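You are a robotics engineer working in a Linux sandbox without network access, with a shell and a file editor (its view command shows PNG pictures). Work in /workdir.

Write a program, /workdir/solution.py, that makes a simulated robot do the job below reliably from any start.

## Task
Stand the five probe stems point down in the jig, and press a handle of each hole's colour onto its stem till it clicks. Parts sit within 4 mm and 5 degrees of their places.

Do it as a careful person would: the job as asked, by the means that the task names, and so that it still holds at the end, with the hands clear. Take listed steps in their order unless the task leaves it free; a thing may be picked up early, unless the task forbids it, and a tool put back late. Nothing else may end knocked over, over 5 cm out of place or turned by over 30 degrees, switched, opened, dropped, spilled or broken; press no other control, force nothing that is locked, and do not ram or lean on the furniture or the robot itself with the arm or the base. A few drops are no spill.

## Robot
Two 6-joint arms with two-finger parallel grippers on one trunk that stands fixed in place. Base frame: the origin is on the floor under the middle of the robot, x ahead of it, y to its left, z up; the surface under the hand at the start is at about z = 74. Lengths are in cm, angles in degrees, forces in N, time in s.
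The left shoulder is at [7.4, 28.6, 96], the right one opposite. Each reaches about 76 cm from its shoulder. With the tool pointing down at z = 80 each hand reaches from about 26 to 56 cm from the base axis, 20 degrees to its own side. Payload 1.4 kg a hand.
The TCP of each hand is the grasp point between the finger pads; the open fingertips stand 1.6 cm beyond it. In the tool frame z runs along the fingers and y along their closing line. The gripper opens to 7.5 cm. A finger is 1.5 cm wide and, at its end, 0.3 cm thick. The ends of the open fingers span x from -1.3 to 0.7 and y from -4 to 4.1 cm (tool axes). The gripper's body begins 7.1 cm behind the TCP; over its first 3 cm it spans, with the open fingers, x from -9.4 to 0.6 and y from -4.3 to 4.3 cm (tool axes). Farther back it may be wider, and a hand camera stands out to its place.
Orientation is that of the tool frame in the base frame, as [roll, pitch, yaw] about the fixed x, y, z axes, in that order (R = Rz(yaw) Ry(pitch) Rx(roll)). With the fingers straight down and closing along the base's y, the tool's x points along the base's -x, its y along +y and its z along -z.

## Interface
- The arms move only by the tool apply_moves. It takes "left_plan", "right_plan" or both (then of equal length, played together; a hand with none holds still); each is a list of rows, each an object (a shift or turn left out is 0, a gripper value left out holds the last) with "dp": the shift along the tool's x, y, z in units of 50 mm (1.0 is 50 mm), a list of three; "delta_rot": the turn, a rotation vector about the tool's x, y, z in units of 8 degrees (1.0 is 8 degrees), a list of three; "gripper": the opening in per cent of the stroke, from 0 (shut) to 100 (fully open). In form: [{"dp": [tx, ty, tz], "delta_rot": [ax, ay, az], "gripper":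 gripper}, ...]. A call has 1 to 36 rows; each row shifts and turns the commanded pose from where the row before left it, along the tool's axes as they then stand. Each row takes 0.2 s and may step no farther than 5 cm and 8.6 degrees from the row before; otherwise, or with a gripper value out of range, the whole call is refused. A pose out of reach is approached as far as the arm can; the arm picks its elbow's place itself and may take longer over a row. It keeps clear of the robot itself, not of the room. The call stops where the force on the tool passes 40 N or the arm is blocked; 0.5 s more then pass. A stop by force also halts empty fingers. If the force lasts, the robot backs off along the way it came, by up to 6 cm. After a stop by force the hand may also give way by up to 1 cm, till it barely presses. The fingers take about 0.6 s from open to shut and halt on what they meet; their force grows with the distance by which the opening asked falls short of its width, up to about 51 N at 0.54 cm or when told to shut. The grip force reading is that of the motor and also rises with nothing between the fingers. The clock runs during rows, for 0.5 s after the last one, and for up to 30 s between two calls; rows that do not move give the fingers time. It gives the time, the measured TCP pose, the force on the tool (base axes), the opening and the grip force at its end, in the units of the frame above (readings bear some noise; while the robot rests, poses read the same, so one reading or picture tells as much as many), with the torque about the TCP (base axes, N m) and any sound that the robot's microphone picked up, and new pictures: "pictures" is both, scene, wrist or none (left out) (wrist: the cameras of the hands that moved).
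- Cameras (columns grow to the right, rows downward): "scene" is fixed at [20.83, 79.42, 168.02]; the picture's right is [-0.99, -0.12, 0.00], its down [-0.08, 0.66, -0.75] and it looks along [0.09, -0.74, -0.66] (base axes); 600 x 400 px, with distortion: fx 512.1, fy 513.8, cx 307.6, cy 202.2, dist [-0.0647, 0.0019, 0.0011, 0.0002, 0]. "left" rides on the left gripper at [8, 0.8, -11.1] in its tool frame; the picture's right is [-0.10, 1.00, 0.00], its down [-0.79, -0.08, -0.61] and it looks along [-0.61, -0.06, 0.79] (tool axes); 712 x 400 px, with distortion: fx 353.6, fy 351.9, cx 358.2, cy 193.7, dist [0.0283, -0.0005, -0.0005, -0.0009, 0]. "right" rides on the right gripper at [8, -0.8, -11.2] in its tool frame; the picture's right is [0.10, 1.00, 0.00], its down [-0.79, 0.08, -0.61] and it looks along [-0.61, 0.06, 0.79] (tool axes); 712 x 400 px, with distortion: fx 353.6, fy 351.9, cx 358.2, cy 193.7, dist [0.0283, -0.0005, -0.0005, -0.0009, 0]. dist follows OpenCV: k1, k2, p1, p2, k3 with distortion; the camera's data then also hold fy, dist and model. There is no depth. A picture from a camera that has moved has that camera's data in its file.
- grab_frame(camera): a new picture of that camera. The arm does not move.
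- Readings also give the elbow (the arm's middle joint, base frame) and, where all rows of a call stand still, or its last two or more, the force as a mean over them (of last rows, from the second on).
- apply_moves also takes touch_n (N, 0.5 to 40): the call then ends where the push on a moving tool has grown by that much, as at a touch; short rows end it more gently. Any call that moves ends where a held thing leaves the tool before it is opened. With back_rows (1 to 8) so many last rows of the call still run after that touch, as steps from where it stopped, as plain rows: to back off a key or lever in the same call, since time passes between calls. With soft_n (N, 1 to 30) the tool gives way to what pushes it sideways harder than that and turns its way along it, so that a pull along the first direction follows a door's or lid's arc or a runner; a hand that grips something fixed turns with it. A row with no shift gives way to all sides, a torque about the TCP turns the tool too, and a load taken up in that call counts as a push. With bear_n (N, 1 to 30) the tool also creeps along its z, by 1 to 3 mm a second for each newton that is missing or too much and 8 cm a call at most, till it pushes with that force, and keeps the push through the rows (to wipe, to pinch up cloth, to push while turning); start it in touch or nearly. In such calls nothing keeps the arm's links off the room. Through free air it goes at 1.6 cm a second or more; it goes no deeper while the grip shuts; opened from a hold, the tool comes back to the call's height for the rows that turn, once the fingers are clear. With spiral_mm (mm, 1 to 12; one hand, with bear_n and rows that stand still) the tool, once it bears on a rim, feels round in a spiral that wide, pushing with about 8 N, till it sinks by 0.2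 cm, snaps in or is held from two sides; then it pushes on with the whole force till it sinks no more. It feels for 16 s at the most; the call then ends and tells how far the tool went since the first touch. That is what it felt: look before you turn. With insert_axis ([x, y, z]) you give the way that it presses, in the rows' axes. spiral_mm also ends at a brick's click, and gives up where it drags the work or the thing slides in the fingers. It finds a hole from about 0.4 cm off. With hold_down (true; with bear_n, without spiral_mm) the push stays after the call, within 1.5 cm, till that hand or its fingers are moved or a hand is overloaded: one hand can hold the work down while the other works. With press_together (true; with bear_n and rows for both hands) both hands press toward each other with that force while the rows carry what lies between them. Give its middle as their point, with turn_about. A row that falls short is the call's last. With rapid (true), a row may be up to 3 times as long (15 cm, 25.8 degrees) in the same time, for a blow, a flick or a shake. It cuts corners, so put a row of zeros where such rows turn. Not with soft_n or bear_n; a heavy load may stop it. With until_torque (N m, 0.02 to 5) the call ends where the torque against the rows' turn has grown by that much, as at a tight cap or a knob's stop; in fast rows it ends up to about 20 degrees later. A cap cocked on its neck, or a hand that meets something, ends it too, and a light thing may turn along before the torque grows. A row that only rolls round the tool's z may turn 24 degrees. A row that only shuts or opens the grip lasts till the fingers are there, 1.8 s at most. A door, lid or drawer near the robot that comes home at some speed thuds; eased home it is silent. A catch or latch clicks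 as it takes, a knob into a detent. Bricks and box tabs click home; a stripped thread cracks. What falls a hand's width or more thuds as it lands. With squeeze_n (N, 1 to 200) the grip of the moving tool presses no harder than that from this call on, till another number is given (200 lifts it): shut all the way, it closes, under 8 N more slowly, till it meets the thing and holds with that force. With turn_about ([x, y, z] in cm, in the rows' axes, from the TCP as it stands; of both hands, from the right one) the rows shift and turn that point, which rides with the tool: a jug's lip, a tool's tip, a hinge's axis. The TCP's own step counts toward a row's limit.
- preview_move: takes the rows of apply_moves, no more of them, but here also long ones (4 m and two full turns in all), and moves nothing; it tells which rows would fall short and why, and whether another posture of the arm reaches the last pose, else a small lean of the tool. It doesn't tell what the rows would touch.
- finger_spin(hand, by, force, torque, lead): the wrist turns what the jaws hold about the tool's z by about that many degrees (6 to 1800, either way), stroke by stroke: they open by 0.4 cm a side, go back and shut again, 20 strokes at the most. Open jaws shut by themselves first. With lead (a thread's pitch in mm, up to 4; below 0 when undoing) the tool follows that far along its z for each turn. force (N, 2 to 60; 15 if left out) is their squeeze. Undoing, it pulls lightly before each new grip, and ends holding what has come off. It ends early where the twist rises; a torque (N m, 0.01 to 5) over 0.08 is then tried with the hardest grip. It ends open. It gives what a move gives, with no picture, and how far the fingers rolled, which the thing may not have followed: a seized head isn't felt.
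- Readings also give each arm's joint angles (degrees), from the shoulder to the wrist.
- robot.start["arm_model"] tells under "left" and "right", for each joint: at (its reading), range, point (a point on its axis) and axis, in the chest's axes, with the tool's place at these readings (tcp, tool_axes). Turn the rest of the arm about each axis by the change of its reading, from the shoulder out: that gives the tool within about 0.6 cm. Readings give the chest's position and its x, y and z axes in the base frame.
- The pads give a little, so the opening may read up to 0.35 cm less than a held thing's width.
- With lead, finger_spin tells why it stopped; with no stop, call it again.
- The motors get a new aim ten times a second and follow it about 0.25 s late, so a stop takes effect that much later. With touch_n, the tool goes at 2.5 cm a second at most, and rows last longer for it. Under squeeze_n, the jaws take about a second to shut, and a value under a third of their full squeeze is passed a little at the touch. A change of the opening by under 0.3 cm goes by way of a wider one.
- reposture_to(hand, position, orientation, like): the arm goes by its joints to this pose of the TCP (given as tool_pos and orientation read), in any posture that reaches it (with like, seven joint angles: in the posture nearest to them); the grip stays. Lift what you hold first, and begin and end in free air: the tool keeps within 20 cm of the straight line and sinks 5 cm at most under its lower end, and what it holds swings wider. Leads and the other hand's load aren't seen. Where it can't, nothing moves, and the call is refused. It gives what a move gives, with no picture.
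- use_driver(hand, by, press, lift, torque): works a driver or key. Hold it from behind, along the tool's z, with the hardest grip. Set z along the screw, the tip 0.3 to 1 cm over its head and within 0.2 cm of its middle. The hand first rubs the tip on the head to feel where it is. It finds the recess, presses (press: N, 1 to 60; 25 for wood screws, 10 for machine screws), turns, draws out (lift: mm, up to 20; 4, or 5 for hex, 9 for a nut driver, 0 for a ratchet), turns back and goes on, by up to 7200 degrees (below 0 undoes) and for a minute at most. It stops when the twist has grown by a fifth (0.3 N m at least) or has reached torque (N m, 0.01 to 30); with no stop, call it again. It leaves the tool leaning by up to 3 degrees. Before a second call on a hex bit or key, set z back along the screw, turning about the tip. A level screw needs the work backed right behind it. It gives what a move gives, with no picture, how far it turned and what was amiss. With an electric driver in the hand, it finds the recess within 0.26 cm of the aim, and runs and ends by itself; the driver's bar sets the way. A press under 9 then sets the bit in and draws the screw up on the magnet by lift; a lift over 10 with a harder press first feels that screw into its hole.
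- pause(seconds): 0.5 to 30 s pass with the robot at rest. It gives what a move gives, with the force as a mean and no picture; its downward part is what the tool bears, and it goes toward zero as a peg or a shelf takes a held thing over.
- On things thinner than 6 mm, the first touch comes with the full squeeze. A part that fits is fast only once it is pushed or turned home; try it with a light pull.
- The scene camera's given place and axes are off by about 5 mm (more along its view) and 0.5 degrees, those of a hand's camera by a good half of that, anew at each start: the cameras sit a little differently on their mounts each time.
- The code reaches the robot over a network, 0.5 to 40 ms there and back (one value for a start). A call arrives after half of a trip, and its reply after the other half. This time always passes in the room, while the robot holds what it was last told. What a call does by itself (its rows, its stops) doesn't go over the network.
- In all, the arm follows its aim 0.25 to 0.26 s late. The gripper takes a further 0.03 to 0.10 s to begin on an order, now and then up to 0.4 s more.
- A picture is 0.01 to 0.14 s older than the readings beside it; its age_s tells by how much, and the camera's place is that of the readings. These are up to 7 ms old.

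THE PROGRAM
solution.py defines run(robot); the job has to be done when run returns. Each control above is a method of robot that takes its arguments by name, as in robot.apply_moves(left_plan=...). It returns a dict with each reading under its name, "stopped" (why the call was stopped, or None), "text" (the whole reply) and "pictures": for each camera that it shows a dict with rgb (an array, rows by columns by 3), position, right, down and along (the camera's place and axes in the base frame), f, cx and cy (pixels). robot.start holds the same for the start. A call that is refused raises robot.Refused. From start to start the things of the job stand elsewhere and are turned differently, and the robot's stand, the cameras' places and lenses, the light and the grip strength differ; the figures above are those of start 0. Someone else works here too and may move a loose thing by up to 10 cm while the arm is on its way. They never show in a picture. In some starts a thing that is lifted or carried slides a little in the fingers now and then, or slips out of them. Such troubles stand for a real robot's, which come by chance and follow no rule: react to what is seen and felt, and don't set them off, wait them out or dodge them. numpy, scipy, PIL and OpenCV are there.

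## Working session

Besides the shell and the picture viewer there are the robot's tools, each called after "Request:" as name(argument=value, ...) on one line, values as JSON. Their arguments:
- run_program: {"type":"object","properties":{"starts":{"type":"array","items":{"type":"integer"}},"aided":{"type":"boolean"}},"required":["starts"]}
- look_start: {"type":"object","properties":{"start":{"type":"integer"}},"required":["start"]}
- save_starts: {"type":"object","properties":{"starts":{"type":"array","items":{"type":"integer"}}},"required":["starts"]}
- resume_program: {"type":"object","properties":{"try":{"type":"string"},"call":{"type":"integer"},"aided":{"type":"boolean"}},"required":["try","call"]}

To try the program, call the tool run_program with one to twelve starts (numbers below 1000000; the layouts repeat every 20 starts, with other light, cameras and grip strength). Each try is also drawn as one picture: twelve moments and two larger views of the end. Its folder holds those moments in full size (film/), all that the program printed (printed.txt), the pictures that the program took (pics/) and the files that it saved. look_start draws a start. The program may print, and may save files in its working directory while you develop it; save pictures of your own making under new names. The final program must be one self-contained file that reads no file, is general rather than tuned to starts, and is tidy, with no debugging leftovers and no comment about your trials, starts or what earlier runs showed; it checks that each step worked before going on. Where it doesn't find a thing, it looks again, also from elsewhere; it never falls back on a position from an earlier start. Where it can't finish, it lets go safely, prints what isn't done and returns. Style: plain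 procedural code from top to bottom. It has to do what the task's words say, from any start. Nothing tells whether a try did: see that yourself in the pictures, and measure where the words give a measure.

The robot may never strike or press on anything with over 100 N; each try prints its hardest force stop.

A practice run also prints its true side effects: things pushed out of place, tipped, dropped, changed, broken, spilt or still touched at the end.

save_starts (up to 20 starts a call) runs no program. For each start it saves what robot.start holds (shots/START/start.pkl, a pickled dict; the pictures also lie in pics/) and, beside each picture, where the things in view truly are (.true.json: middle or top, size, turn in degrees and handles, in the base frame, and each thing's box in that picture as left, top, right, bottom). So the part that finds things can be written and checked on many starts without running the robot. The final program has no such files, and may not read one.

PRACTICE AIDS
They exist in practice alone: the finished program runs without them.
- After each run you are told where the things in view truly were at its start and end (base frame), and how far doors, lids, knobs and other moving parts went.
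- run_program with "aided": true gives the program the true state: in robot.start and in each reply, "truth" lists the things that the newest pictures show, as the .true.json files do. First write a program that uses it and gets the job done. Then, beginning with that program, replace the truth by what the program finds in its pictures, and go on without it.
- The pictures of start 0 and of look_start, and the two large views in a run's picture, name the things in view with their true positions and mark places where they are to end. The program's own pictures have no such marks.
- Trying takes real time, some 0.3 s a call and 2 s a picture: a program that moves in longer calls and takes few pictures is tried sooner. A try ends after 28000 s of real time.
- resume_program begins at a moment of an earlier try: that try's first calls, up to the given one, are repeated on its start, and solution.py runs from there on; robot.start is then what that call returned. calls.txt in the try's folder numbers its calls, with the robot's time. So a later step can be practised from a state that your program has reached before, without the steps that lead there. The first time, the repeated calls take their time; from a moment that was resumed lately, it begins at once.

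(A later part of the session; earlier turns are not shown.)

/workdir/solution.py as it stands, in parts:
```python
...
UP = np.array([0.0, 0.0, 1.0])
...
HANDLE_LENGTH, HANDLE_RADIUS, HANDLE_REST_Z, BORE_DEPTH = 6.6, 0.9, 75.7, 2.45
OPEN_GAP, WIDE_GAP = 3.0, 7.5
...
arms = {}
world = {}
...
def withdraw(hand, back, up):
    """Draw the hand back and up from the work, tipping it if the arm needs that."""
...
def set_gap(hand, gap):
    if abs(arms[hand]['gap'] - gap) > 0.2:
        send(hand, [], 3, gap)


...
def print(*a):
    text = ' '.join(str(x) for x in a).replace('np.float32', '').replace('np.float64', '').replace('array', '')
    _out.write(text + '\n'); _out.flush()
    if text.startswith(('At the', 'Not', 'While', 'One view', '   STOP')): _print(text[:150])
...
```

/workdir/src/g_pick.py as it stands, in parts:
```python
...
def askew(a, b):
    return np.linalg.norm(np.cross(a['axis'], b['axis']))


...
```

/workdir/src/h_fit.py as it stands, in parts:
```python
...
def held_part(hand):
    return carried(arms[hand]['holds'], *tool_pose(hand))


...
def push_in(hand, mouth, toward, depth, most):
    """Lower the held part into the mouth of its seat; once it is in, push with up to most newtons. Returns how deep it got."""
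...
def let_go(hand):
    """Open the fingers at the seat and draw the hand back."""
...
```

```bash
cd /workdir && cat src/g_pick.py
```

```text
# ---------------------------------------------------------------- finding a part and picking it up

def holding_pose(held, end, axis, toward):
    """The tool's pose that has a held part's end at this place and along axis, with the fingers pointing toward."""
    R = frame(axis, toward) @ frame(held['axis'], UP).T
    return end - R @ held['end'], R


def seat_of(hole):
    """Where the next part's end meets its seat, and how far it goes in."""
    if hole['filled']:
        return hole['at'] + (STEM_LENGTH - HOLE_DEPTH) * UP, BORE_DEPTH
    return hole['at'], HOLE_DEPTH - 0.8


def choose_heading(hand, held, hole):
    """The cost and the direction of the fingers with which a part so held best goes into its seat."""
    mouth, depth = seat_of(hole)
    angles = np.arange(-50.0, 51, 5)
    p, R = holding_pose(held, mouth, UP, heading(angles))
    q = np.array([motor_angles(hand, p + height * UP - back * R[..., 2], R) for height, back in ((4, 0), (-depth, 0), (0, 5))])
    margin = joint_margin(q).min(0)
    room = clearance(hand, q, TUCKED, obstacles(hole)).min(0)
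    cost = abs(angles - 20 * SIDE[hand]) / 4 + np.maximum(15 - margin, 0) + 15 * np.maximum(1.2 - room, 0)
    cost[(margin < 5) | (room < 0)] = np.inf
    return cost.min(), angles[np.argmin(cost)]


def grips(part, hole):
    """Ways to take a lying part, as (cost, (hand, lean, roll, slide), the part's place in the hand, the fingers' direction).

    A grip that cannot go on to the seat costs a detour: it only serves to turn the part round.
    """
    stem = part['name'] == 'stem'
    down = frame(part['axis'], -UP)[:, 0]
    rolls = np.arange(-30.0, 31, 6)
    towards = mix(down, np.cross(part['axis'], down), rolls)
    flat = stem and middle_of(part)[2] < TABLE_Z + 1.3
    options = []
    leans, slides = ((0, 10, 20), (0, 4, -6)) if stem else ((-10, -5, 0, 10, 20, 30), (0,))
    for hand, way, lean, slide in product(SIDE, (1, -1), leans, slides):
        axis = -way * mix(heading(0.0), UP, lean)
        held = new_part(part['name'], (1.2 if flat else 0.35) * UP - (12 - 0.135 * lean + slide if stem else 3) * axis, axis)
        p, R = holding_pose(held, part['end'], part['axis'], towards)
        q = np.array([motor_angles(hand, p - height * towards, R) for height in (0, 7)])
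        margin = joint_margin(q).min(0)
        room = clearance(hand, q, TUCKED, obstacles()[1:]).min(0)
        cost = (min(choose_heading(hand, held, hole)[0], DETOUR) + np.maximum(15 - margin, 0) + 3 * np.maximum(3.5 - room, 0) ** 2
                + abs(rolls) * (8 if flat else 0.5 if stem else 1) + abs(lean - (5 if flat else 20)) / (2 if stem else 3) + max(-lean, 0)
                + 4 * abs(slide))
        for k in np.flatnonzero((margin > 4) & (room > 0)):
            key = (hand, way * lean, rolls[k], slide)
            blame = sum(sum(a == b for a, b in zip(key, failed)) ** 2 for failed in world['failed'])
            shallower = 0 if stem else 0.025 * abs(rolls[k])
            options.append((cost[k] + 1.5 * blame, key, dict(held, end=held['end'] + shallower * UP), towards[k]))
            world.setdefault('rooms', {})[key] = room[k]  #D
    return sorted(options, key=lambda option: option[0])


def choose_grip(part, hole):
    options = grips(part, hole)
    if not options:
        raise OutOfReach
    print('   grip', options[0][:2], len(options), 'room %.1f' % world['rooms'][options[0][1]])  #D
    return options[0][1:]


def title(name):
    return name if name == 'stem' else name + ' handle'


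def resting_heights(name):
    """The heights of a part's axis where it is laid out, and on the bare table."""
    return (STEM_REST_Z, TABLE_Z + STEM_RADIUS) if name == 'stem' else (HANDLE_REST_Z, TABLE_Z + HANDLE_RADIUS)


def survey(place, names):
    """Look down on a place of the table and note the parts of these kinds that lie in view."""
    options = []
    for hand in SIDE:
        bearing = np.degrees(np.arctan2(place[1] + 30 * SIDE[hand], place[0]))
        q, choice = viewing_poses(hand, np.r_[place, TABLE_Z + 2], np.arange(-60, 61, 15), (55, 65, 75, 85), (30, 36), (0,), 30, TUCKED)
        cost = (abs(choice[:, 0]) / 5 + abs(choice[:, 1] - 75) / 2 - choice[:, 2] / 2 + np.maximum(15 - joint_margin(q), 0) / 2
                + abs(bearing) / 3 + 5 * (abs(arms[OTHER[hand]]['q'] - TUCKED).max() > 7))
        options += [(cost.min(), hand, q[np.argmin(cost)])] if len(q) else []
    if not options:
        return
    _, hand, posture = min(options, key=lambda option: option[0])
    travel(OTHER[hand], TUCKED)
    set_gap(hand, WIDE_GAP)
    travel(hand, posture)
    shot = hide_probes(look(hand))
    for name in names:
        found = spot(shot, name, resting_heights(name)[0])
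        print('   survey', len(LOG) - 1, hand, place, name, [(middle_of(m['part'])[:2], brief(m)) for m in found if m['end_fit'] > 0.1])  #D
        for m in found[::-1]:
            if m['share'] > 0.6 and m['fit'] > 0.25 and m['end_fit'] > 0.18:
                world['seen'] = [old for old in world['seen'] if not same_place(old['part'], m['part'])] + [dict(m, eye=shot['at'])]


def same_place(a, b):
    return a['name'] == b['name'] and np.linalg.norm(middle_of(a) - middle_of(b)) < 1.8 and askew(a, b) < 0.2


def askew(a, b):
    return np.linalg.norm(np.cross(a['axis'], b['axis']))


def likely_place(name):
    return world['likely'].get(name, world['jig'][:2] + [-14, -12 if name == 'stem' else 10])


def nearest_first():
    """The holes, in the order of their handles' distance from the jig: the near ones need the most room."""
    try:
        survey(likely_place('handle'), COLOURS)
    except Stuck as trouble:
        print('While looking for the handles: %s.' % trouble)
    ahead = {m['part']['name']: middle_of(m['part'])[0] for m in sorted(world['seen'], key=lambda m: m['fit'])}
    return sorted(world['holes'], key=lambda hole: -ahead.get(hole['colour'], np.inf))


def candidates(name):
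    """The parts of a kind that have been seen, the clear ones first; looks over more of the table when they run out.

    After a drop, all loose parts of the kind are looked for anew, and one that lies across the others comes first.
    """
    def sighted():
        return [m for m in world['seen'] if m['part']['name'] == name]

    likely = likely_place(name)
    places = [np.array([x, y]) for x in world['jig'][0] + np.arange(-26, 7, 10) for y in np.arange(-36, 37, 12)]
    places = [likely] + sorted((place for place in places if np.linalg.norm(place - likely) > 4), key=lambda place: np.linalg.norm(place - likely))
    wanted = [name] if name == 'stem' else [hole['colour'] for hole in world['holes'] if not hole['capped']]
    loose = sum(not hole['filled'] for hole in world['holes']) if name == 'stem' else 1
    dropped, world['dropped'] = world['dropped'] == name, None
    if dropped:
        world['seen'] = [m for m in world['seen'] if m['part']['name'] not in wanted]
        for place in places[:5]:
            if sum(m['fit'] > 0.4 for m in sighted()) < loose:
                survey(place, wanted)
    tried = []
    for looks, place in enumerate(places + [None]):
        while True:
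            fresh = [m for m in sighted() if (m['fit'] > 0.45 - 0.05 * dropped or looks > 3) and sum(same_place(m['part'], old) for old in tried) < 2]
            if not fresh:
                break
            best = max(fresh, key=lambda m: m['fit'] * m['share'] + (3 * askew(m['part'], world['cradles'][name]) if dropped else 0))
            world['seen'] = [m for m in world['seen'] if m is not best]
            tried.append(best['part'])
            yield best['part'], best['eye']
        if place is not None:
            survey(place, wanted)


def examine(part, eye, hole):
    """Fix a lying part's place from two near views; None if it is not where it was seen from the point eye."""
    (hand, *_), held, toward = choose_grip(part, hole)
    p, R = holding_pose(held, part['end'], part['axis'], toward)
    sides = motor_angles(hand, p - 8 * toward + np.outer((6, -6, 4, -4), R[:, 1]), R)
    travel(OTHER[hand], TUCKED)
    set_gap(hand, OPEN_GAP)
    ease = np.minimum(np.minimum(joint_margin(sides) / 2, clearance(hand, sides)), [3.2, 3.2, 3, 3])
    shots = []
    for posture in [sides[np.argmax(ease)]] * int(ease.max() > 0.5) + [motor_angles(hand, p - 7 * toward, R)]:
        travel(hand, posture)
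        shots.append(hide_probes(look(hand)))
    low = at_height(part, eye, resting_heights(part['name'])[1])
    both = [locate(shots, guess, (1.3, 1.8, 7), (2, 2, 2), (10, 10, 10)) for guess in (part, flipped(part), low, flipped(low))]
    scores = [sum(m['fit'] * m['share'] for m in matches) for _, matches in both]
    part, matches = both[np.argmax(np.array(scores) / [1, 1.15, 1.1, 1.25])]
    print('   examine', len(LOG) - 1, hand, middle_of(part), part['axis'], [[brief(m) for m in ms] for _, ms in both]); truth(part)  #D
    if len(matches) < len(shots) or min(m['fit'] for m in matches) < 0.3:
        return None
    height = middle_of(part)[2]
    level = min(resting_heights(part['name']), key=lambda level: abs(height - level))
    if part['name'] != 'stem' or (abs(height - level) < 1 and abs(part['axis'][2]) * STEM_LENGTH < 1):
        part = new_part(part['name'], np.r_[part['end'][:2], level], part['axis'] * [1, 1, 0])
        return locate(shots[-1:], part, (0.5, 0.6, 2), (1, 1, 0.02), (5, 5, 0.1))[0]
    return part if TABLE_Z - 1 < height < JIG_Z + 3 else None


def approach(hand, p, R, toward, distances):
    """Near a pose along the fingers' direction in stages; back off if the hand is held up on the way."""
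    for distance in distances:
        glide(hand, p - distance * toward, R)
        if np.linalg.norm(p - distance * toward - tool_pose(hand)[0]) > 1.3:
            relax(hand)
            glide(hand, p - 7 * toward, R)
            raise Stuck('the %s hand is held up' % hand)


def grasp(part, hole):
    """Take a lying part and lift it; returns the hand, or None if the part has been moved meanwhile."""
    key, held, toward = choose_grip(part, hole)
    hand, arm = key[0], arms[key[0]]
    world['failed'].append(key)
    p, R = holding_pose(held, part['end'], part['axis'], toward)
    p0, R0 = tool_pose(hand)
    if np.linalg.norm(p - 7 * toward - p0) > 2.5 or np.linalg.norm(turn_vector(R0.T @ R)) > 5:
        travel(OTHER[hand], TUCKED)
        set_gap(hand, OPEN_GAP)
        travel(hand, motor_angles(hand, p - 7 * toward, R))
    approach(hand, p, R, toward, (5, 3.2))
    near, matches = locate([hide_probes(look(hand))], part, (0.8, 0.8, 5), (1, 1, 0.02), (5, 5, 0.1))
    print('   low', len(LOG) - 1, middle_of(near) - middle_of(part), [brief(m) for m in matches])  #D
    if not matches or np.linalg.norm(middle_of(near) - middle_of(part)) > 0.7:
        glide(hand, p - 7 * toward, R)
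        return None
    p, R = holding_pose(held, near['end'], near['axis'], toward)
    approach(hand, p, R, toward, (2, 1, 0))
    print('   down', world['n'], (tool_pose(hand)[0] - p) @ R, arm['force'])  #D
    set_gap(hand, 0)
    print('   shut', arm['gap'], (tool_pose(hand)[0] - p) @ R)  #D
    if not 0.55 * near['radius'] * 2 < arm['gap'] < near['radius'] * 2 + 0.25:
        set_gap(hand, OPEN_GAP)
        glide(hand, p - 7 * toward, R)
        raise Stuck('the fingers did not close on the %s' % title(part['name']))
    held = in_tool(near, *tool_pose(hand))
    arm['holds'] = new_part(part['name'], held['end'] * [1, 0, 1], held['axis'] * [1, 0, 1])
    arm['source'] = (near, toward)
    world['cradles'].setdefault(near['name'], near)
    glide(hand, p - 8 * toward, R)
    pose = tool_pose(hand)
    seen, matches = locate([hide_probes(look(hand))], carried(arm['holds'], *pose), (0.35, 0.4, 2), (0.1, 0.15, 0.03), (0.3, 0.7, 0.3), pose[1])
    arm['holds'] = in_tool(seen, *pose)
    print('   lifted', len(LOG) - 1, arm['holds']['end'], arm['holds']['axis'], [brief(m) for m in matches])  #D
    return hand


def lay_back(hand):
    """Put the held part down where it was taken from."""
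    arm = arms[hand]
    part, toward = arm['source']
    p, R = holding_pose(arm['holds'], part['end'], part['axis'], toward)
    travel(OTHER[hand], TUCKED)
    travel(hand, motor_angles(hand, p - 7 * toward, R))
    for height in (4, 2, 0.8, 0):
        glide(hand, p - height * toward, R)
    arm['holds'] = None
    world['seen'].append({'part': part, 'fit': 1, 'share': 1, 'eye': middle_of(part) + 30 * UP})
    set_gap(hand, OPEN_GAP)
    glide(hand, p - 7 * toward, R)


def turn_round(hand, hole):
    """Lay the held part down so that it can be taken in a better way: in its cradle, or turned where it lay."""
    arm = arms[hand]
    part, toward = arm['source']
    cradle = world['cradles'][part['name']]
    places = [(0, cradle, -UP), (0, flipped(cradle), -UP)]
    for angle in np.arange(-90.0, 91, 30):
        turned = carried(dict(part, end=part['end'] - middle_of(part)), middle_of(part), turn(angle * UP))
        places.append((30 + abs(angle) / 3, turned, turn(angle * UP) @ toward))
    least = DETOUR
    for effort, place, down in places:
        p, R = holding_pose(arm['holds'], place['end'], place['axis'], down)
        q = motor_angles(hand, p - np.outer((0, 4.5, 7), down), R)
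        if effort < least and joint_margin(q).min() > 4 and clearance(hand, q[1]) > 0 and clearance(hand, q[0], TUCKED, obstacles()[1:]) > 0:
            for cost, *_ in grips(place, hole)[:1]:
                if cost + effort < least:
                    least, arm['source'] = cost + effort, (place, down)
    print('   TURN', middle_of(part), part['axis'], middle_of(arm['source'][0]), arm['source'][0]['axis'], least)  #D
    lay_back(hand)


def fetch(name, hole):
    """Find a part and pick it up so that it can go to its seat; returns the hand that holds it, or None."""
    why = 'no %s is to be seen' % title(name)
    for seen, eye in candidates(name):
        try:
            part = examine(seen, eye, hole)
            if part:
                world['likely'][name] = middle_of(part)[:2]
                hand = grasp(part, hole)
                if hand and np.isfinite(choose_heading(hand, arms[hand]['holds'], hole)[0]):
                    return hand
                if hand:
                    turn_round(hand, hole)
        except OutOfReach:
            why = 'no hand reaches the %s as it lies' % title(name)
            print('   unreachable', middle_of(seen), seen['axis'])  #D
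    print('At the %s hole: %s.' % (hole['colour'], why))
    return None
```

```bash
cd /workdir && cat src/h_fit.py; cat dev/rec.py
```

```text
# ---------------------------------------------------------------- fitting a held part to its seat

def held_part(hand):
    return carried(arms[hand]['holds'], *tool_pose(hand))


def placed_part(name, hole):
    """A part in its final place at a hole."""
    depth = HOLE_DEPTH if name == 'stem' else HOLE_DEPTH + BORE_DEPTH - STEM_LENGTH
    return new_part(name, hole['at'] - depth * UP, UP)


def move_end(hand, end, toward, step=0.35, load=None):
    """Bring the held part's end to a place, with the part upright."""
    return glide(hand, *holding_pose(arms[hand]['holds'], end, UP, toward), step, load)


def shows(shot, hole, name):
    """How far above its final place a picture shows this part at a hole; None if it does not show it."""
    part = placed_part(name, hole)
    hide_probes(shot, hole)
    if name == 'stem':
        hide(shot, np.vstack([hole['at'] + CIRCLE, hole['at'] - 5 * UP + CIRCLE]))
    m = match(shot, part, 0.8, 2.2, 3)
    proud = (m['part']['end'] - part['end'])[2]
    print('   shows', len(LOG) - 1, name, hole['colour'], brief(m), 'off %.2f' % proud)  #D
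    return proud if m['fit'] > 0.3 and m['share'] > 0.3 and (name != 'stem' or abs(proud) < 1.3) else None


def inspect(hole, name):
    """Look at a hole from up to three sides till the part shows there; returns what shows() tells."""
    part = placed_part(name, hole)
    points = along(part, np.linspace(4.5 * (name == 'stem'), part['length'], 10))
    near = 'left' if hole['at'][1] > 0 else 'right'
    for hand, sight in ((near, 0), (OTHER[near], -30 * SIDE[near]), (near, 55 * SIDE[near])):
        travel(OTHER[hand], TUCKED)
        set_gap(hand, WIDE_GAP)
        travel(hand, watching_postures(hand, hole, points, sight, [TUCKED])[0][0])
        proud = shows(anchor(look(hand)), hole, name)
        if proud is not None:
            return proud
    return None


def measure(hand, hole, empty):
    """See with the other hand's camera how the part lies in the fingers; returns how far that was off, or None."""
    arm, pose, guess = arms[hand], tool_pose(hand), held_part(hand)
    shot = hide_probes(anchor(look(OTHER[hand], empty)), hole)
    best, least = None, 0.3
    for reach in ((1.3, 1.3, 6), (2.2, 3.0, 24)):
        part, matches = locate([shot], guess, reach, (0.8, 0.02, 0.8), (8, 0.1, 8), pose[1])
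        print('   measure', len(LOG) - 1, in_tool(part, *pose)['end'] - arm['holds']['end'], np.degrees(in_tool(part, *pose)['axis'] - arm['holds']['axis']), [brief(m) for m in matches])  #D
        if matches and matches[0]['fit'] > least and matches[0]['end_fit'] > 0.04:
            best, least = part, matches[0]['fit'] + 0.15
        if least > 0.6:
            break
    if best is None:
        return None
    arm['holds'] = in_tool(best, *pose)
    return max(np.linalg.norm(best['end'] - guess['end']), 5 * np.linalg.norm(best['axis'] - guess['axis']))


def find_mouth(hand, hole, empty):
    """Where the held part has to go in: the hole, or the top of its stem as both cameras see it."""
    if not hole['filled']:
        return hole['at']
    shots = [dict(anchor(look(OTHER[hand], empty)), empty=None), look(hand)]
    for shot in shots:
        hide(hide_probes(shot, hole), np.vstack([along(held_part(hand), s) + CIRCLE for s in (0, HANDLE_LENGTH)]))
    stem, matches = locate(shots, placed_part('stem', hole), (0.6, 0.7, 2), (0.12, 0.12, 0.8), (0.8, 0.8, 0.8))
    print('   stem', len(LOG) - 1, along(stem, STEM_LENGTH) - seat_of(hole)[0], [(m['hand'], brief(m)) for m in matches])  #D
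    return along(stem, STEM_LENGTH)


def line_up(hand, hole, toward, empty):
    """Bring the held part close over its seat, till two looks at it agree; returns the seat's mouth, or None."""
    mouth = seat_of(hole)[0]
    for looks, heights in enumerate(((3.8, 3.1), (2.4, 1.8, 1.3), (2.4, 1.8, 1.3), (2.4, 1.8, 1.3))):
        for height in heights:
            move_end(hand, mouth + height * UP, toward)
        change = measure(hand, hole, empty)
        if change is None:
            break
        if looks and change < 0.35:
            return find_mouth(hand, hole, empty)
    return None


def push_in(hand, mouth, toward, depth, most):
    """Lower the held part into the mouth of its seat; once it is in, push with up to most newtons. Returns how deep it got."""
    arm = arms[hand]
    world['snapped'] = False
    force, stuck, touched, deep = 0, False, False, (mouth - held_part(hand)['end'])[2]
    for _ in range(50):
        lead = fk(hand, np.array([arm['aim'], arm['q']]))
        spare = min(9 - np.linalg.norm(lead[0][0] - lead[0][1]), (18 - np.linalg.norm(turn_vector(lead[1][0].T @ lead[1][1]))) / 2)
        more = max(min(1.0 + force / 6, (most if deep > 0.8 else 2.0) - force, spare), 0) * stuck
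        load = lead_for(hand, -more * UP, arm['holds']['end']) if touched else None
        reply = move_end(hand, mouth - (deep + 0.6 * (not stuck)) * UP, toward, load=load)
        gone = (mouth - held_part(hand)['end'])[2] - deep
        deep, force = deep + gone, force + more
        print('      push', world['n'], 'deep %.2f force %.1f' % (deep, force), 'off', (held_part(hand)['end'] - mouth)[:2], 'tilt', np.degrees(held_part(hand)['axis'])[:2], 'lead', arm['aim'] - arm['q'], 'F', arm['force'])  #D
        if world['snapped'] or deep >= depth or reply['stopped'] or (stuck and more < 0.1 and gone < 0.05):
            break
        if stuck:
            force = max(force - 1.5 * max(gone - 0.1, 0), 0)
        stuck = gone < 0.25 and deep > -0.9
        touched = touched or stuck
    relax(hand)
    return deep


def let_go(hand):
    """Open the fingers at the seat and draw the hand back."""
    arm = arms[hand]
    stem = arm['holds']['name'] == 'stem'
    arm['holds'] = None
    set_gap(hand, 2.2 if stem else OPEN_GAP - 0.2)
    withdraw(hand, 5, 2.5 if stem else 0.5)


def mount(hand, hole):
    """Carry the held part over its seat, line it up under the other hand's camera, push it home and see that it stands."""
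    arm, eye = arms[hand], OTHER[hand]
    name = arm['holds']['name']
    mouth, depth = seat_of(hole)
    heights = np.arange(0, 24, 1.5) if name == 'stem' else np.r_[-9:10:1.5, -1, 0.5, 1, 2]
    nudges = [(0, 0), (0.45, 0), (-0.45, 0), (0, 0), (0, 0.35), (0, -0.35), (0.85, 0), (-0.85, 0)]
    if hole['filled']:
        nudges = [(0, 0), (0, 0), (0, 0.3), (0, -0.3), (0.3, 0), (-0.3, 0), (0, 0), (0.5, 0), (-0.5, 0)]
    used = []
    while nudges and len(used) < 4:
        cost, angle = choose_heading(hand, arm['holds'], hole)
        if not np.isfinite(cost):
            break
        toward = heading(angle)
        p, R = holding_pose(arm['holds'], mouth, UP, toward)
        postures = motor_angles(hand, p + np.outer((2, 4.5, -depth), UP), R)
        waiting = motor_angles(hand, p + 4.5 * UP - np.outer((8, 7, 6, 5), R[:, 2]), R)
        waiting = waiting[np.argmax(np.minimum(joint_margin(waiting), 8))]
        travel(eye, TUCKED)
        travel(hand, waiting)
        set_gap(eye, WIDE_GAP)
        views, sights = watching_postures(eye, hole, mouth + np.outer(heights, UP), angle - 90 * SIDE[hand], [*postures, waiting])
        pick = np.argmin([sum(abs(sight - old) < 15 for old in used) for sight in sights])
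        used.append(sights[pick])
        travel(eye, views[pick])
        send(eye, [], 5)
        empty = anchor(look(eye))
        hide(empty, np.vstack([along(held_part(hand), s) + 1.8 * CIRCLE for s in (-1, arm['holds']['length'] + 1)]))
        travel(hand, postures[1])
        for _ in range(4):
            seen = line_up(hand, hole, toward, empty)
            if seen is not None:
                aim = seen + np.dot(nudges.pop(0), heading(used[-1] + np.array([0, 90])))
                deep = push_in(hand, aim, toward, depth + 1.2 * hole['filled'], 14 if hole['filled'] else 3)
                print('   PUSHED', name, 'nudge', aim - seen, 'deep %.2f' % deep, world['snapped'])  #D
                if name != 'stem': look(eye, empty), look(hand)  #D
                if world['snapped'] or (0.9 < deep < depth + 1.2 if hole['filled'] else deep > 2):
                    hole.update(filled=True, capped=name != 'stem', clicked=name != 'stem' and world['snapped'])
                    let_go(hand)
                    return shows(anchor(look(eye, empty)), hole, name) is not None
            move_end(hand, held_part(hand)['end'] * [1, 1, 0] + (mouth[2] + 4.5) * UP, toward, 0.7)
            if seen is None or not nudges:
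                break
    raise Stuck('the %s does not find its seat' % title(name))


def press_again(hole, proud, lean):
    """Take hold of a handle that sits on its stem but has not clicked, and push it home."""
    axis = -mix(heading(0.0), UP, lean)
    held = new_part(hole['colour'], 0.4 * UP - 3.3 * axis, axis)
    (cost, angle), hand = min((choose_heading(hand, held, hole), hand) for hand in SIDE)
    if not np.isfinite(cost):
        raise Stuck('no hand reaches the %s on its stem' % title(hole['colour']))
    toward = heading(angle)
    part = placed_part(hole['colour'], hole)
    part['end'] = along(part, max(proud, 0))
    p, R = holding_pose(held, part['end'], UP, toward)
    travel(OTHER[hand], TUCKED)
    set_gap(hand, OPEN_GAP + 0.4)
    travel(hand, motor_angles(hand, p - 5 * toward, R))
    glide(hand, p - 3.5 * toward, R)
    part, _ = locate([hide_probes(look(hand), hole)], part, (0.8, 0.8, 3), (0.3, 0.6, 0.1), (0.5, 0.5, 0.5), frame(UP, toward))
    p, R = holding_pose(held, part['end'], UP, toward)
    for back in (2, 1, 0):
        glide(hand, p - back * toward, R)
    set_gap(hand, 0)
    arms[hand]['holds'] = held
    if arms[hand]['gap'] > HANDLE_RADIUS:
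        push_in(hand, held_part(hand)['end'] + (BORE_DEPTH - max(proud, 0)) * UP, toward, BORE_DEPTH + 1.5, 14)
        hole['clicked'] = world['snapped']
    print('   AGAIN', hand, world['snapped'])  #D
    let_go(hand)


# ---------------------------------------------------------------- the job

def make_safe():
    """Back the hands off the work, put down what they hold and tuck the arms in."""
    for hand, arm in sorted(arms.items(), key=lambda item: item[1]['holds'] is not None):
        for attempt in range(3):
            try:
                if attempt or clearance(hand, arm['q']) < 1.5 or (arm['gap'] < 2 and not arm['holds']):
                    relax(hand)
                    if not arm['holds']:
                        set_gap(hand, OPEN_GAP - 0.4)
                    withdraw(hand, *((0, 5) if arm['holds'] else (5, 1)))
                if arm['holds']:
                    lay_back(hand)
                travel(hand, TUCKED)
                break
            except Stuck as trouble:
                print('While clearing the %s arm: %s.' % (hand, trouble))


def fit_part(name, hole, sure):
    """Fetch a part and fit it at a hole; where it is not sure what stands there, look first."""
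    state = 'filled' if name == 'stem' else 'capped'
    world['failed'] = []
    for attempt in range(5):
        try:
            print('==', name, hole['colour'], 'n', world['n'], 't', world['t'])  #D
            if not sure:
                hole[state] = True
                proud = inspect(hole, name)
                hole[state] = proud is not None or hole['clicked']
            if not hole[state]:
                sure = True
                hand = fetch(name, hole)
                if hand is None:
                    return
                sure = False
                sure = mount(hand, hole)
            elif name != 'stem' and not hole['clicked']:
                press_again(hole, proud, (20, 30, 10)[attempt % 3])
            else:
                return
            if sure and (name == 'stem' or hole['clicked']):
                return
            sure = False
        except Stuck as trouble:
            print('At the %s hole: %s.' % (hole['colour'], trouble))
            make_safe()


def run(robot):
    try:
        begin(robot)
    except Stuck as trouble:
        print('Nothing is done: %s.' % trouble)
        return
    for first_round in (True, False):
        for hole in world['holes']:
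            if not hole['capped']:
                fit_part('stem', hole, first_round)
        for hole in nearest_first():
            if hole['filled'] and not hole['clicked']:
                fit_part(hole['colour'], hole, first_round)
        make_safe()
        if all(hole['clicked'] for hole in world['holes']):
            print('All five probes stand in the jig, and each handle has clicked.')
            return
    for hole in world['holes']:
        if not hole['clicked']:
            lack = 'a click of its handle' if hole['capped'] else 'its handle' if hole['filled'] else 'its stem and handle'
            print('Not done: the %s hole lacks %s.' % (hole['colour'], lack))


import pickle, time, copy
np.set_printoptions(precision=2, suppress=True, linewidth=200)
LOG = []
_print = print
_out = open('log.txt', 'w')
def print(*a):
    text = ' '.join(str(x) for x in a).replace('np.float32', '').replace('np.float64', '').replace('array', '')
    _out.write(text + '\n'); _out.flush()
    if text.startswith(('At the', 'Not', 'While', 'One view', '   STOP')): _print(text[:150])
TRACE = []
class Spy:
    def __init__(self, robot):
        self.robot = robot; self.start = robot.start; self.Refused = robot.Refused
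        world['n'] = 0; world['t'] = robot.start.get('t', 0)
        if robot.start.get('truth'): world['truth'] = robot.start['truth']
    def __getattr__(self, name):
        def call(**kw):
            reply = getattr(self.robot, name)(**kw)
            world['n'] += 1
            if reply.get('truth'): world['truth'] = reply['truth']
            if 't' in reply:
                world['t'] = reply['t']; world['reply'] = reply
                TRACE.append((world['n'], {k: v for k, v in kw.items() if 'plan' not in k}, {k: v for k, v in reply.items() if k not in ('pictures', 'truth')}))
            if reply.get('stopped'): print('   STOP', world['n'], reply['stopped'])
            for line in reply['text'].split('\n'):
                if 'sound' in line.lower() or 'heard' in line or 'click' in line: print('   SOUND', world['n'], line)
            return reply
        return call
_look = look; SHOTS = []
def look(hand, empty=None):
    s = _look(hand, empty)
    s['id'] = len(LOG)
    SHOTS.append(s)
    for old in SHOTS[-6:-1]: LOG[old['id']].update(at=old['at'], free=old['free'].astype(np.uint8))
    del SHOTS[:-6]
    LOG.append(dict(s, empty=empty['id'] if empty else None, rgb=s['rgb'].astype(np.uint8), free=s['free'].astype(np.uint8), truth=world.get('truth'), n=world.get('n'), tool={h: tool_pose(h) for h in SIDE},
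                    holds={h: (dict(arms[h]['holds']) if arms[h]['holds'] else None) for h in SIDE}))
    return s
def brief(m):
    return 'f%.2f s%.2f e%.2f' % (m['fit'], m['share'], m['end_fit'])
def truth(part):
    c = [t for t in world.get('truth', []) if t['name'] == ('probe stem' if part['name'] == 'stem' else part['name'] + ' handle')]
    if c:
        t = min(c, key=lambda t: np.linalg.norm(np.array(t['centre']) - middle_of(part))); print('      truth', {k: t[k] for k in ('centre', 'yaw', 'tilt') if k in t})
_send = send
AIMS = []; SNAP = {}
def send(hand, *a, **k):
    r = _send(hand, *a, **k)
    if len(SNAP) < 100000: SNAP[world['n']] = copy.deepcopy(dict(arms={h: {k: v for k, v in a.items() if k != 'view'} for h, a in arms.items()}, world={k: v for k, v in world.items() if k not in ('robot', 'reply', 'sightings', 'truth', 'spy')}))
    AIMS.append((world['n'], hand, arms[hand]['aim'], arms[hand]['q'], r[hand + '_ft_force'], r[hand + '_ft_torque']))
    return r
_begin = begin
def begin(robot):
    return _begin(Spy(robot))
def state():
    return dict(arms=arms, world={k: v for k, v in world.items() if k not in ('robot', 'reply')})
def dump():
    pickle.dump(dict(log=LOG, trace=TRACE, aims=AIMS, snap=SNAP, **state()), open('log.pkl', 'wb'))
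def resume(robot, run, n):
    d = pickle.load(open('/workdir/runs/%s/log.pkl' % run, 'rb'))
    k = max(i for i in d['snap'] if i <= n)
    arms.update(d['snap'][k]['arms']); world.update(d['snap'][k]['world']); world['sightings'] = d['world']['sightings']
    world['robot'] = Spy(robot); world['n'] = n
    for h in SIDE: arms[h]['view'] = d['arms'][h]['view']
    return d
```

```bash
cd /workdir && cp -r src src_v5 && python3 - <<'E'
import re
p='src/h_fit.py'; s=open(p).read()
s=s.replace("""    stem = arm['holds']['name'] == 'stem'
    arm['holds'] = None
    set_gap(hand, 2.2 if stem else OPEN_GAP - 0.2)""","""    stem = arm['gap'] < HANDLE_RADIUS
    arm['holds'] = None
    set_gap(hand, 2.2 if stem else OPEN_GAP - 0.2)""") if False else s
old="""    set_gap(hand, 0)
    arms[hand]['holds'] = held
    if arms[hand]['gap'] > HANDLE_RADIUS:
        push_in(hand, held_part(hand)['end'] + (BORE_DEPTH - max(proud, 0)) * UP, toward, BORE_DEPTH + 1.5, 14)
        hole['clicked'] = world['snapped']
    print('   AGAIN', hand, world['snapped'])  #D
    let_go(hand)
"""
new="""    set_gap(hand, 0)
    try:
        if arms[hand]['gap'] > HANDLE_RADIUS:
            arms[hand]['holds'] = held
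            push_in(hand, held_part(hand)['end'] + (BORE_DEPTH - max(proud, 0)) * UP, toward, BORE_DEPTH + 1.5, 14)
            hole['clicked'] = world['snapped']
        print('   AGAIN', hand, world['snapped'])  #D
    finally:
        let_go(hand, hole['colour'])
"""
assert old in s; s=s.replace(old,new)
old='''def let_go(hand):
    """Open the fingers at the seat and draw the hand back."""
    arm = arms[hand]
    stem = arm['holds']['name'] == 'stem'
    arm['holds'] = None
    set_gap(hand, 2.2 if stem else OPEN_GAP - 0.2)
    withdraw(hand, 5, 2.5 if stem else 0.5)
'''
new='''def let_go(hand, name):
    """Open the fingers at the seat and draw the hand back."""
    arms[hand]['holds'] = None
    set_gap(hand, 2.2 if name == 'stem' else OPEN_GAP - 0.2)
    withdraw(hand, 5, 2.5 if name == 'stem' else 0.5)
'''
assert old in s; s=s.replace(old,new)
assert s.count("let_go(hand)\n")==1
s=s.replace("let_go(hand)\n","let_go(hand, name)\n")
open(p,'w').write(s)
p='src/g_pick.py'; s=open(p).read()
old="""(3 * askew(m['part'], world['cradles'][name]) if dropped else 0))"""
new="""3 * dropped * askew(m['part'], world['cradles'].get(name, m['part'])))"""
assert old in s; s=s.replace(old,new)
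open(p,'w').write(s)
E
./build.sh dev/full.py && grep -c inject solution.py; tail -12 solution.py; grep -n "let_go" src/*.py dev/*.py
```

```text
0
    k = max(i for i in d['snap'] if i <= n)
    arms.update(d['snap'][k]['arms']); world.update(d['snap'][k]['world']); world['sightings'] = d['world']['sightings']
    world['robot'] = Spy(robot); world['n'] = n
    for h in SIDE: arms[h]['view'] = d['arms'][h]['view']
    return d

job = run
def run(robot):
    try:
        job(robot)
    finally:
        dump()
src/h_fit.py:115:def let_go(hand, name):
src/h_fit.py:161:                    let_go(hand, name)
src/h_fit.py:196:        let_go(hand, hole['colour'])
```

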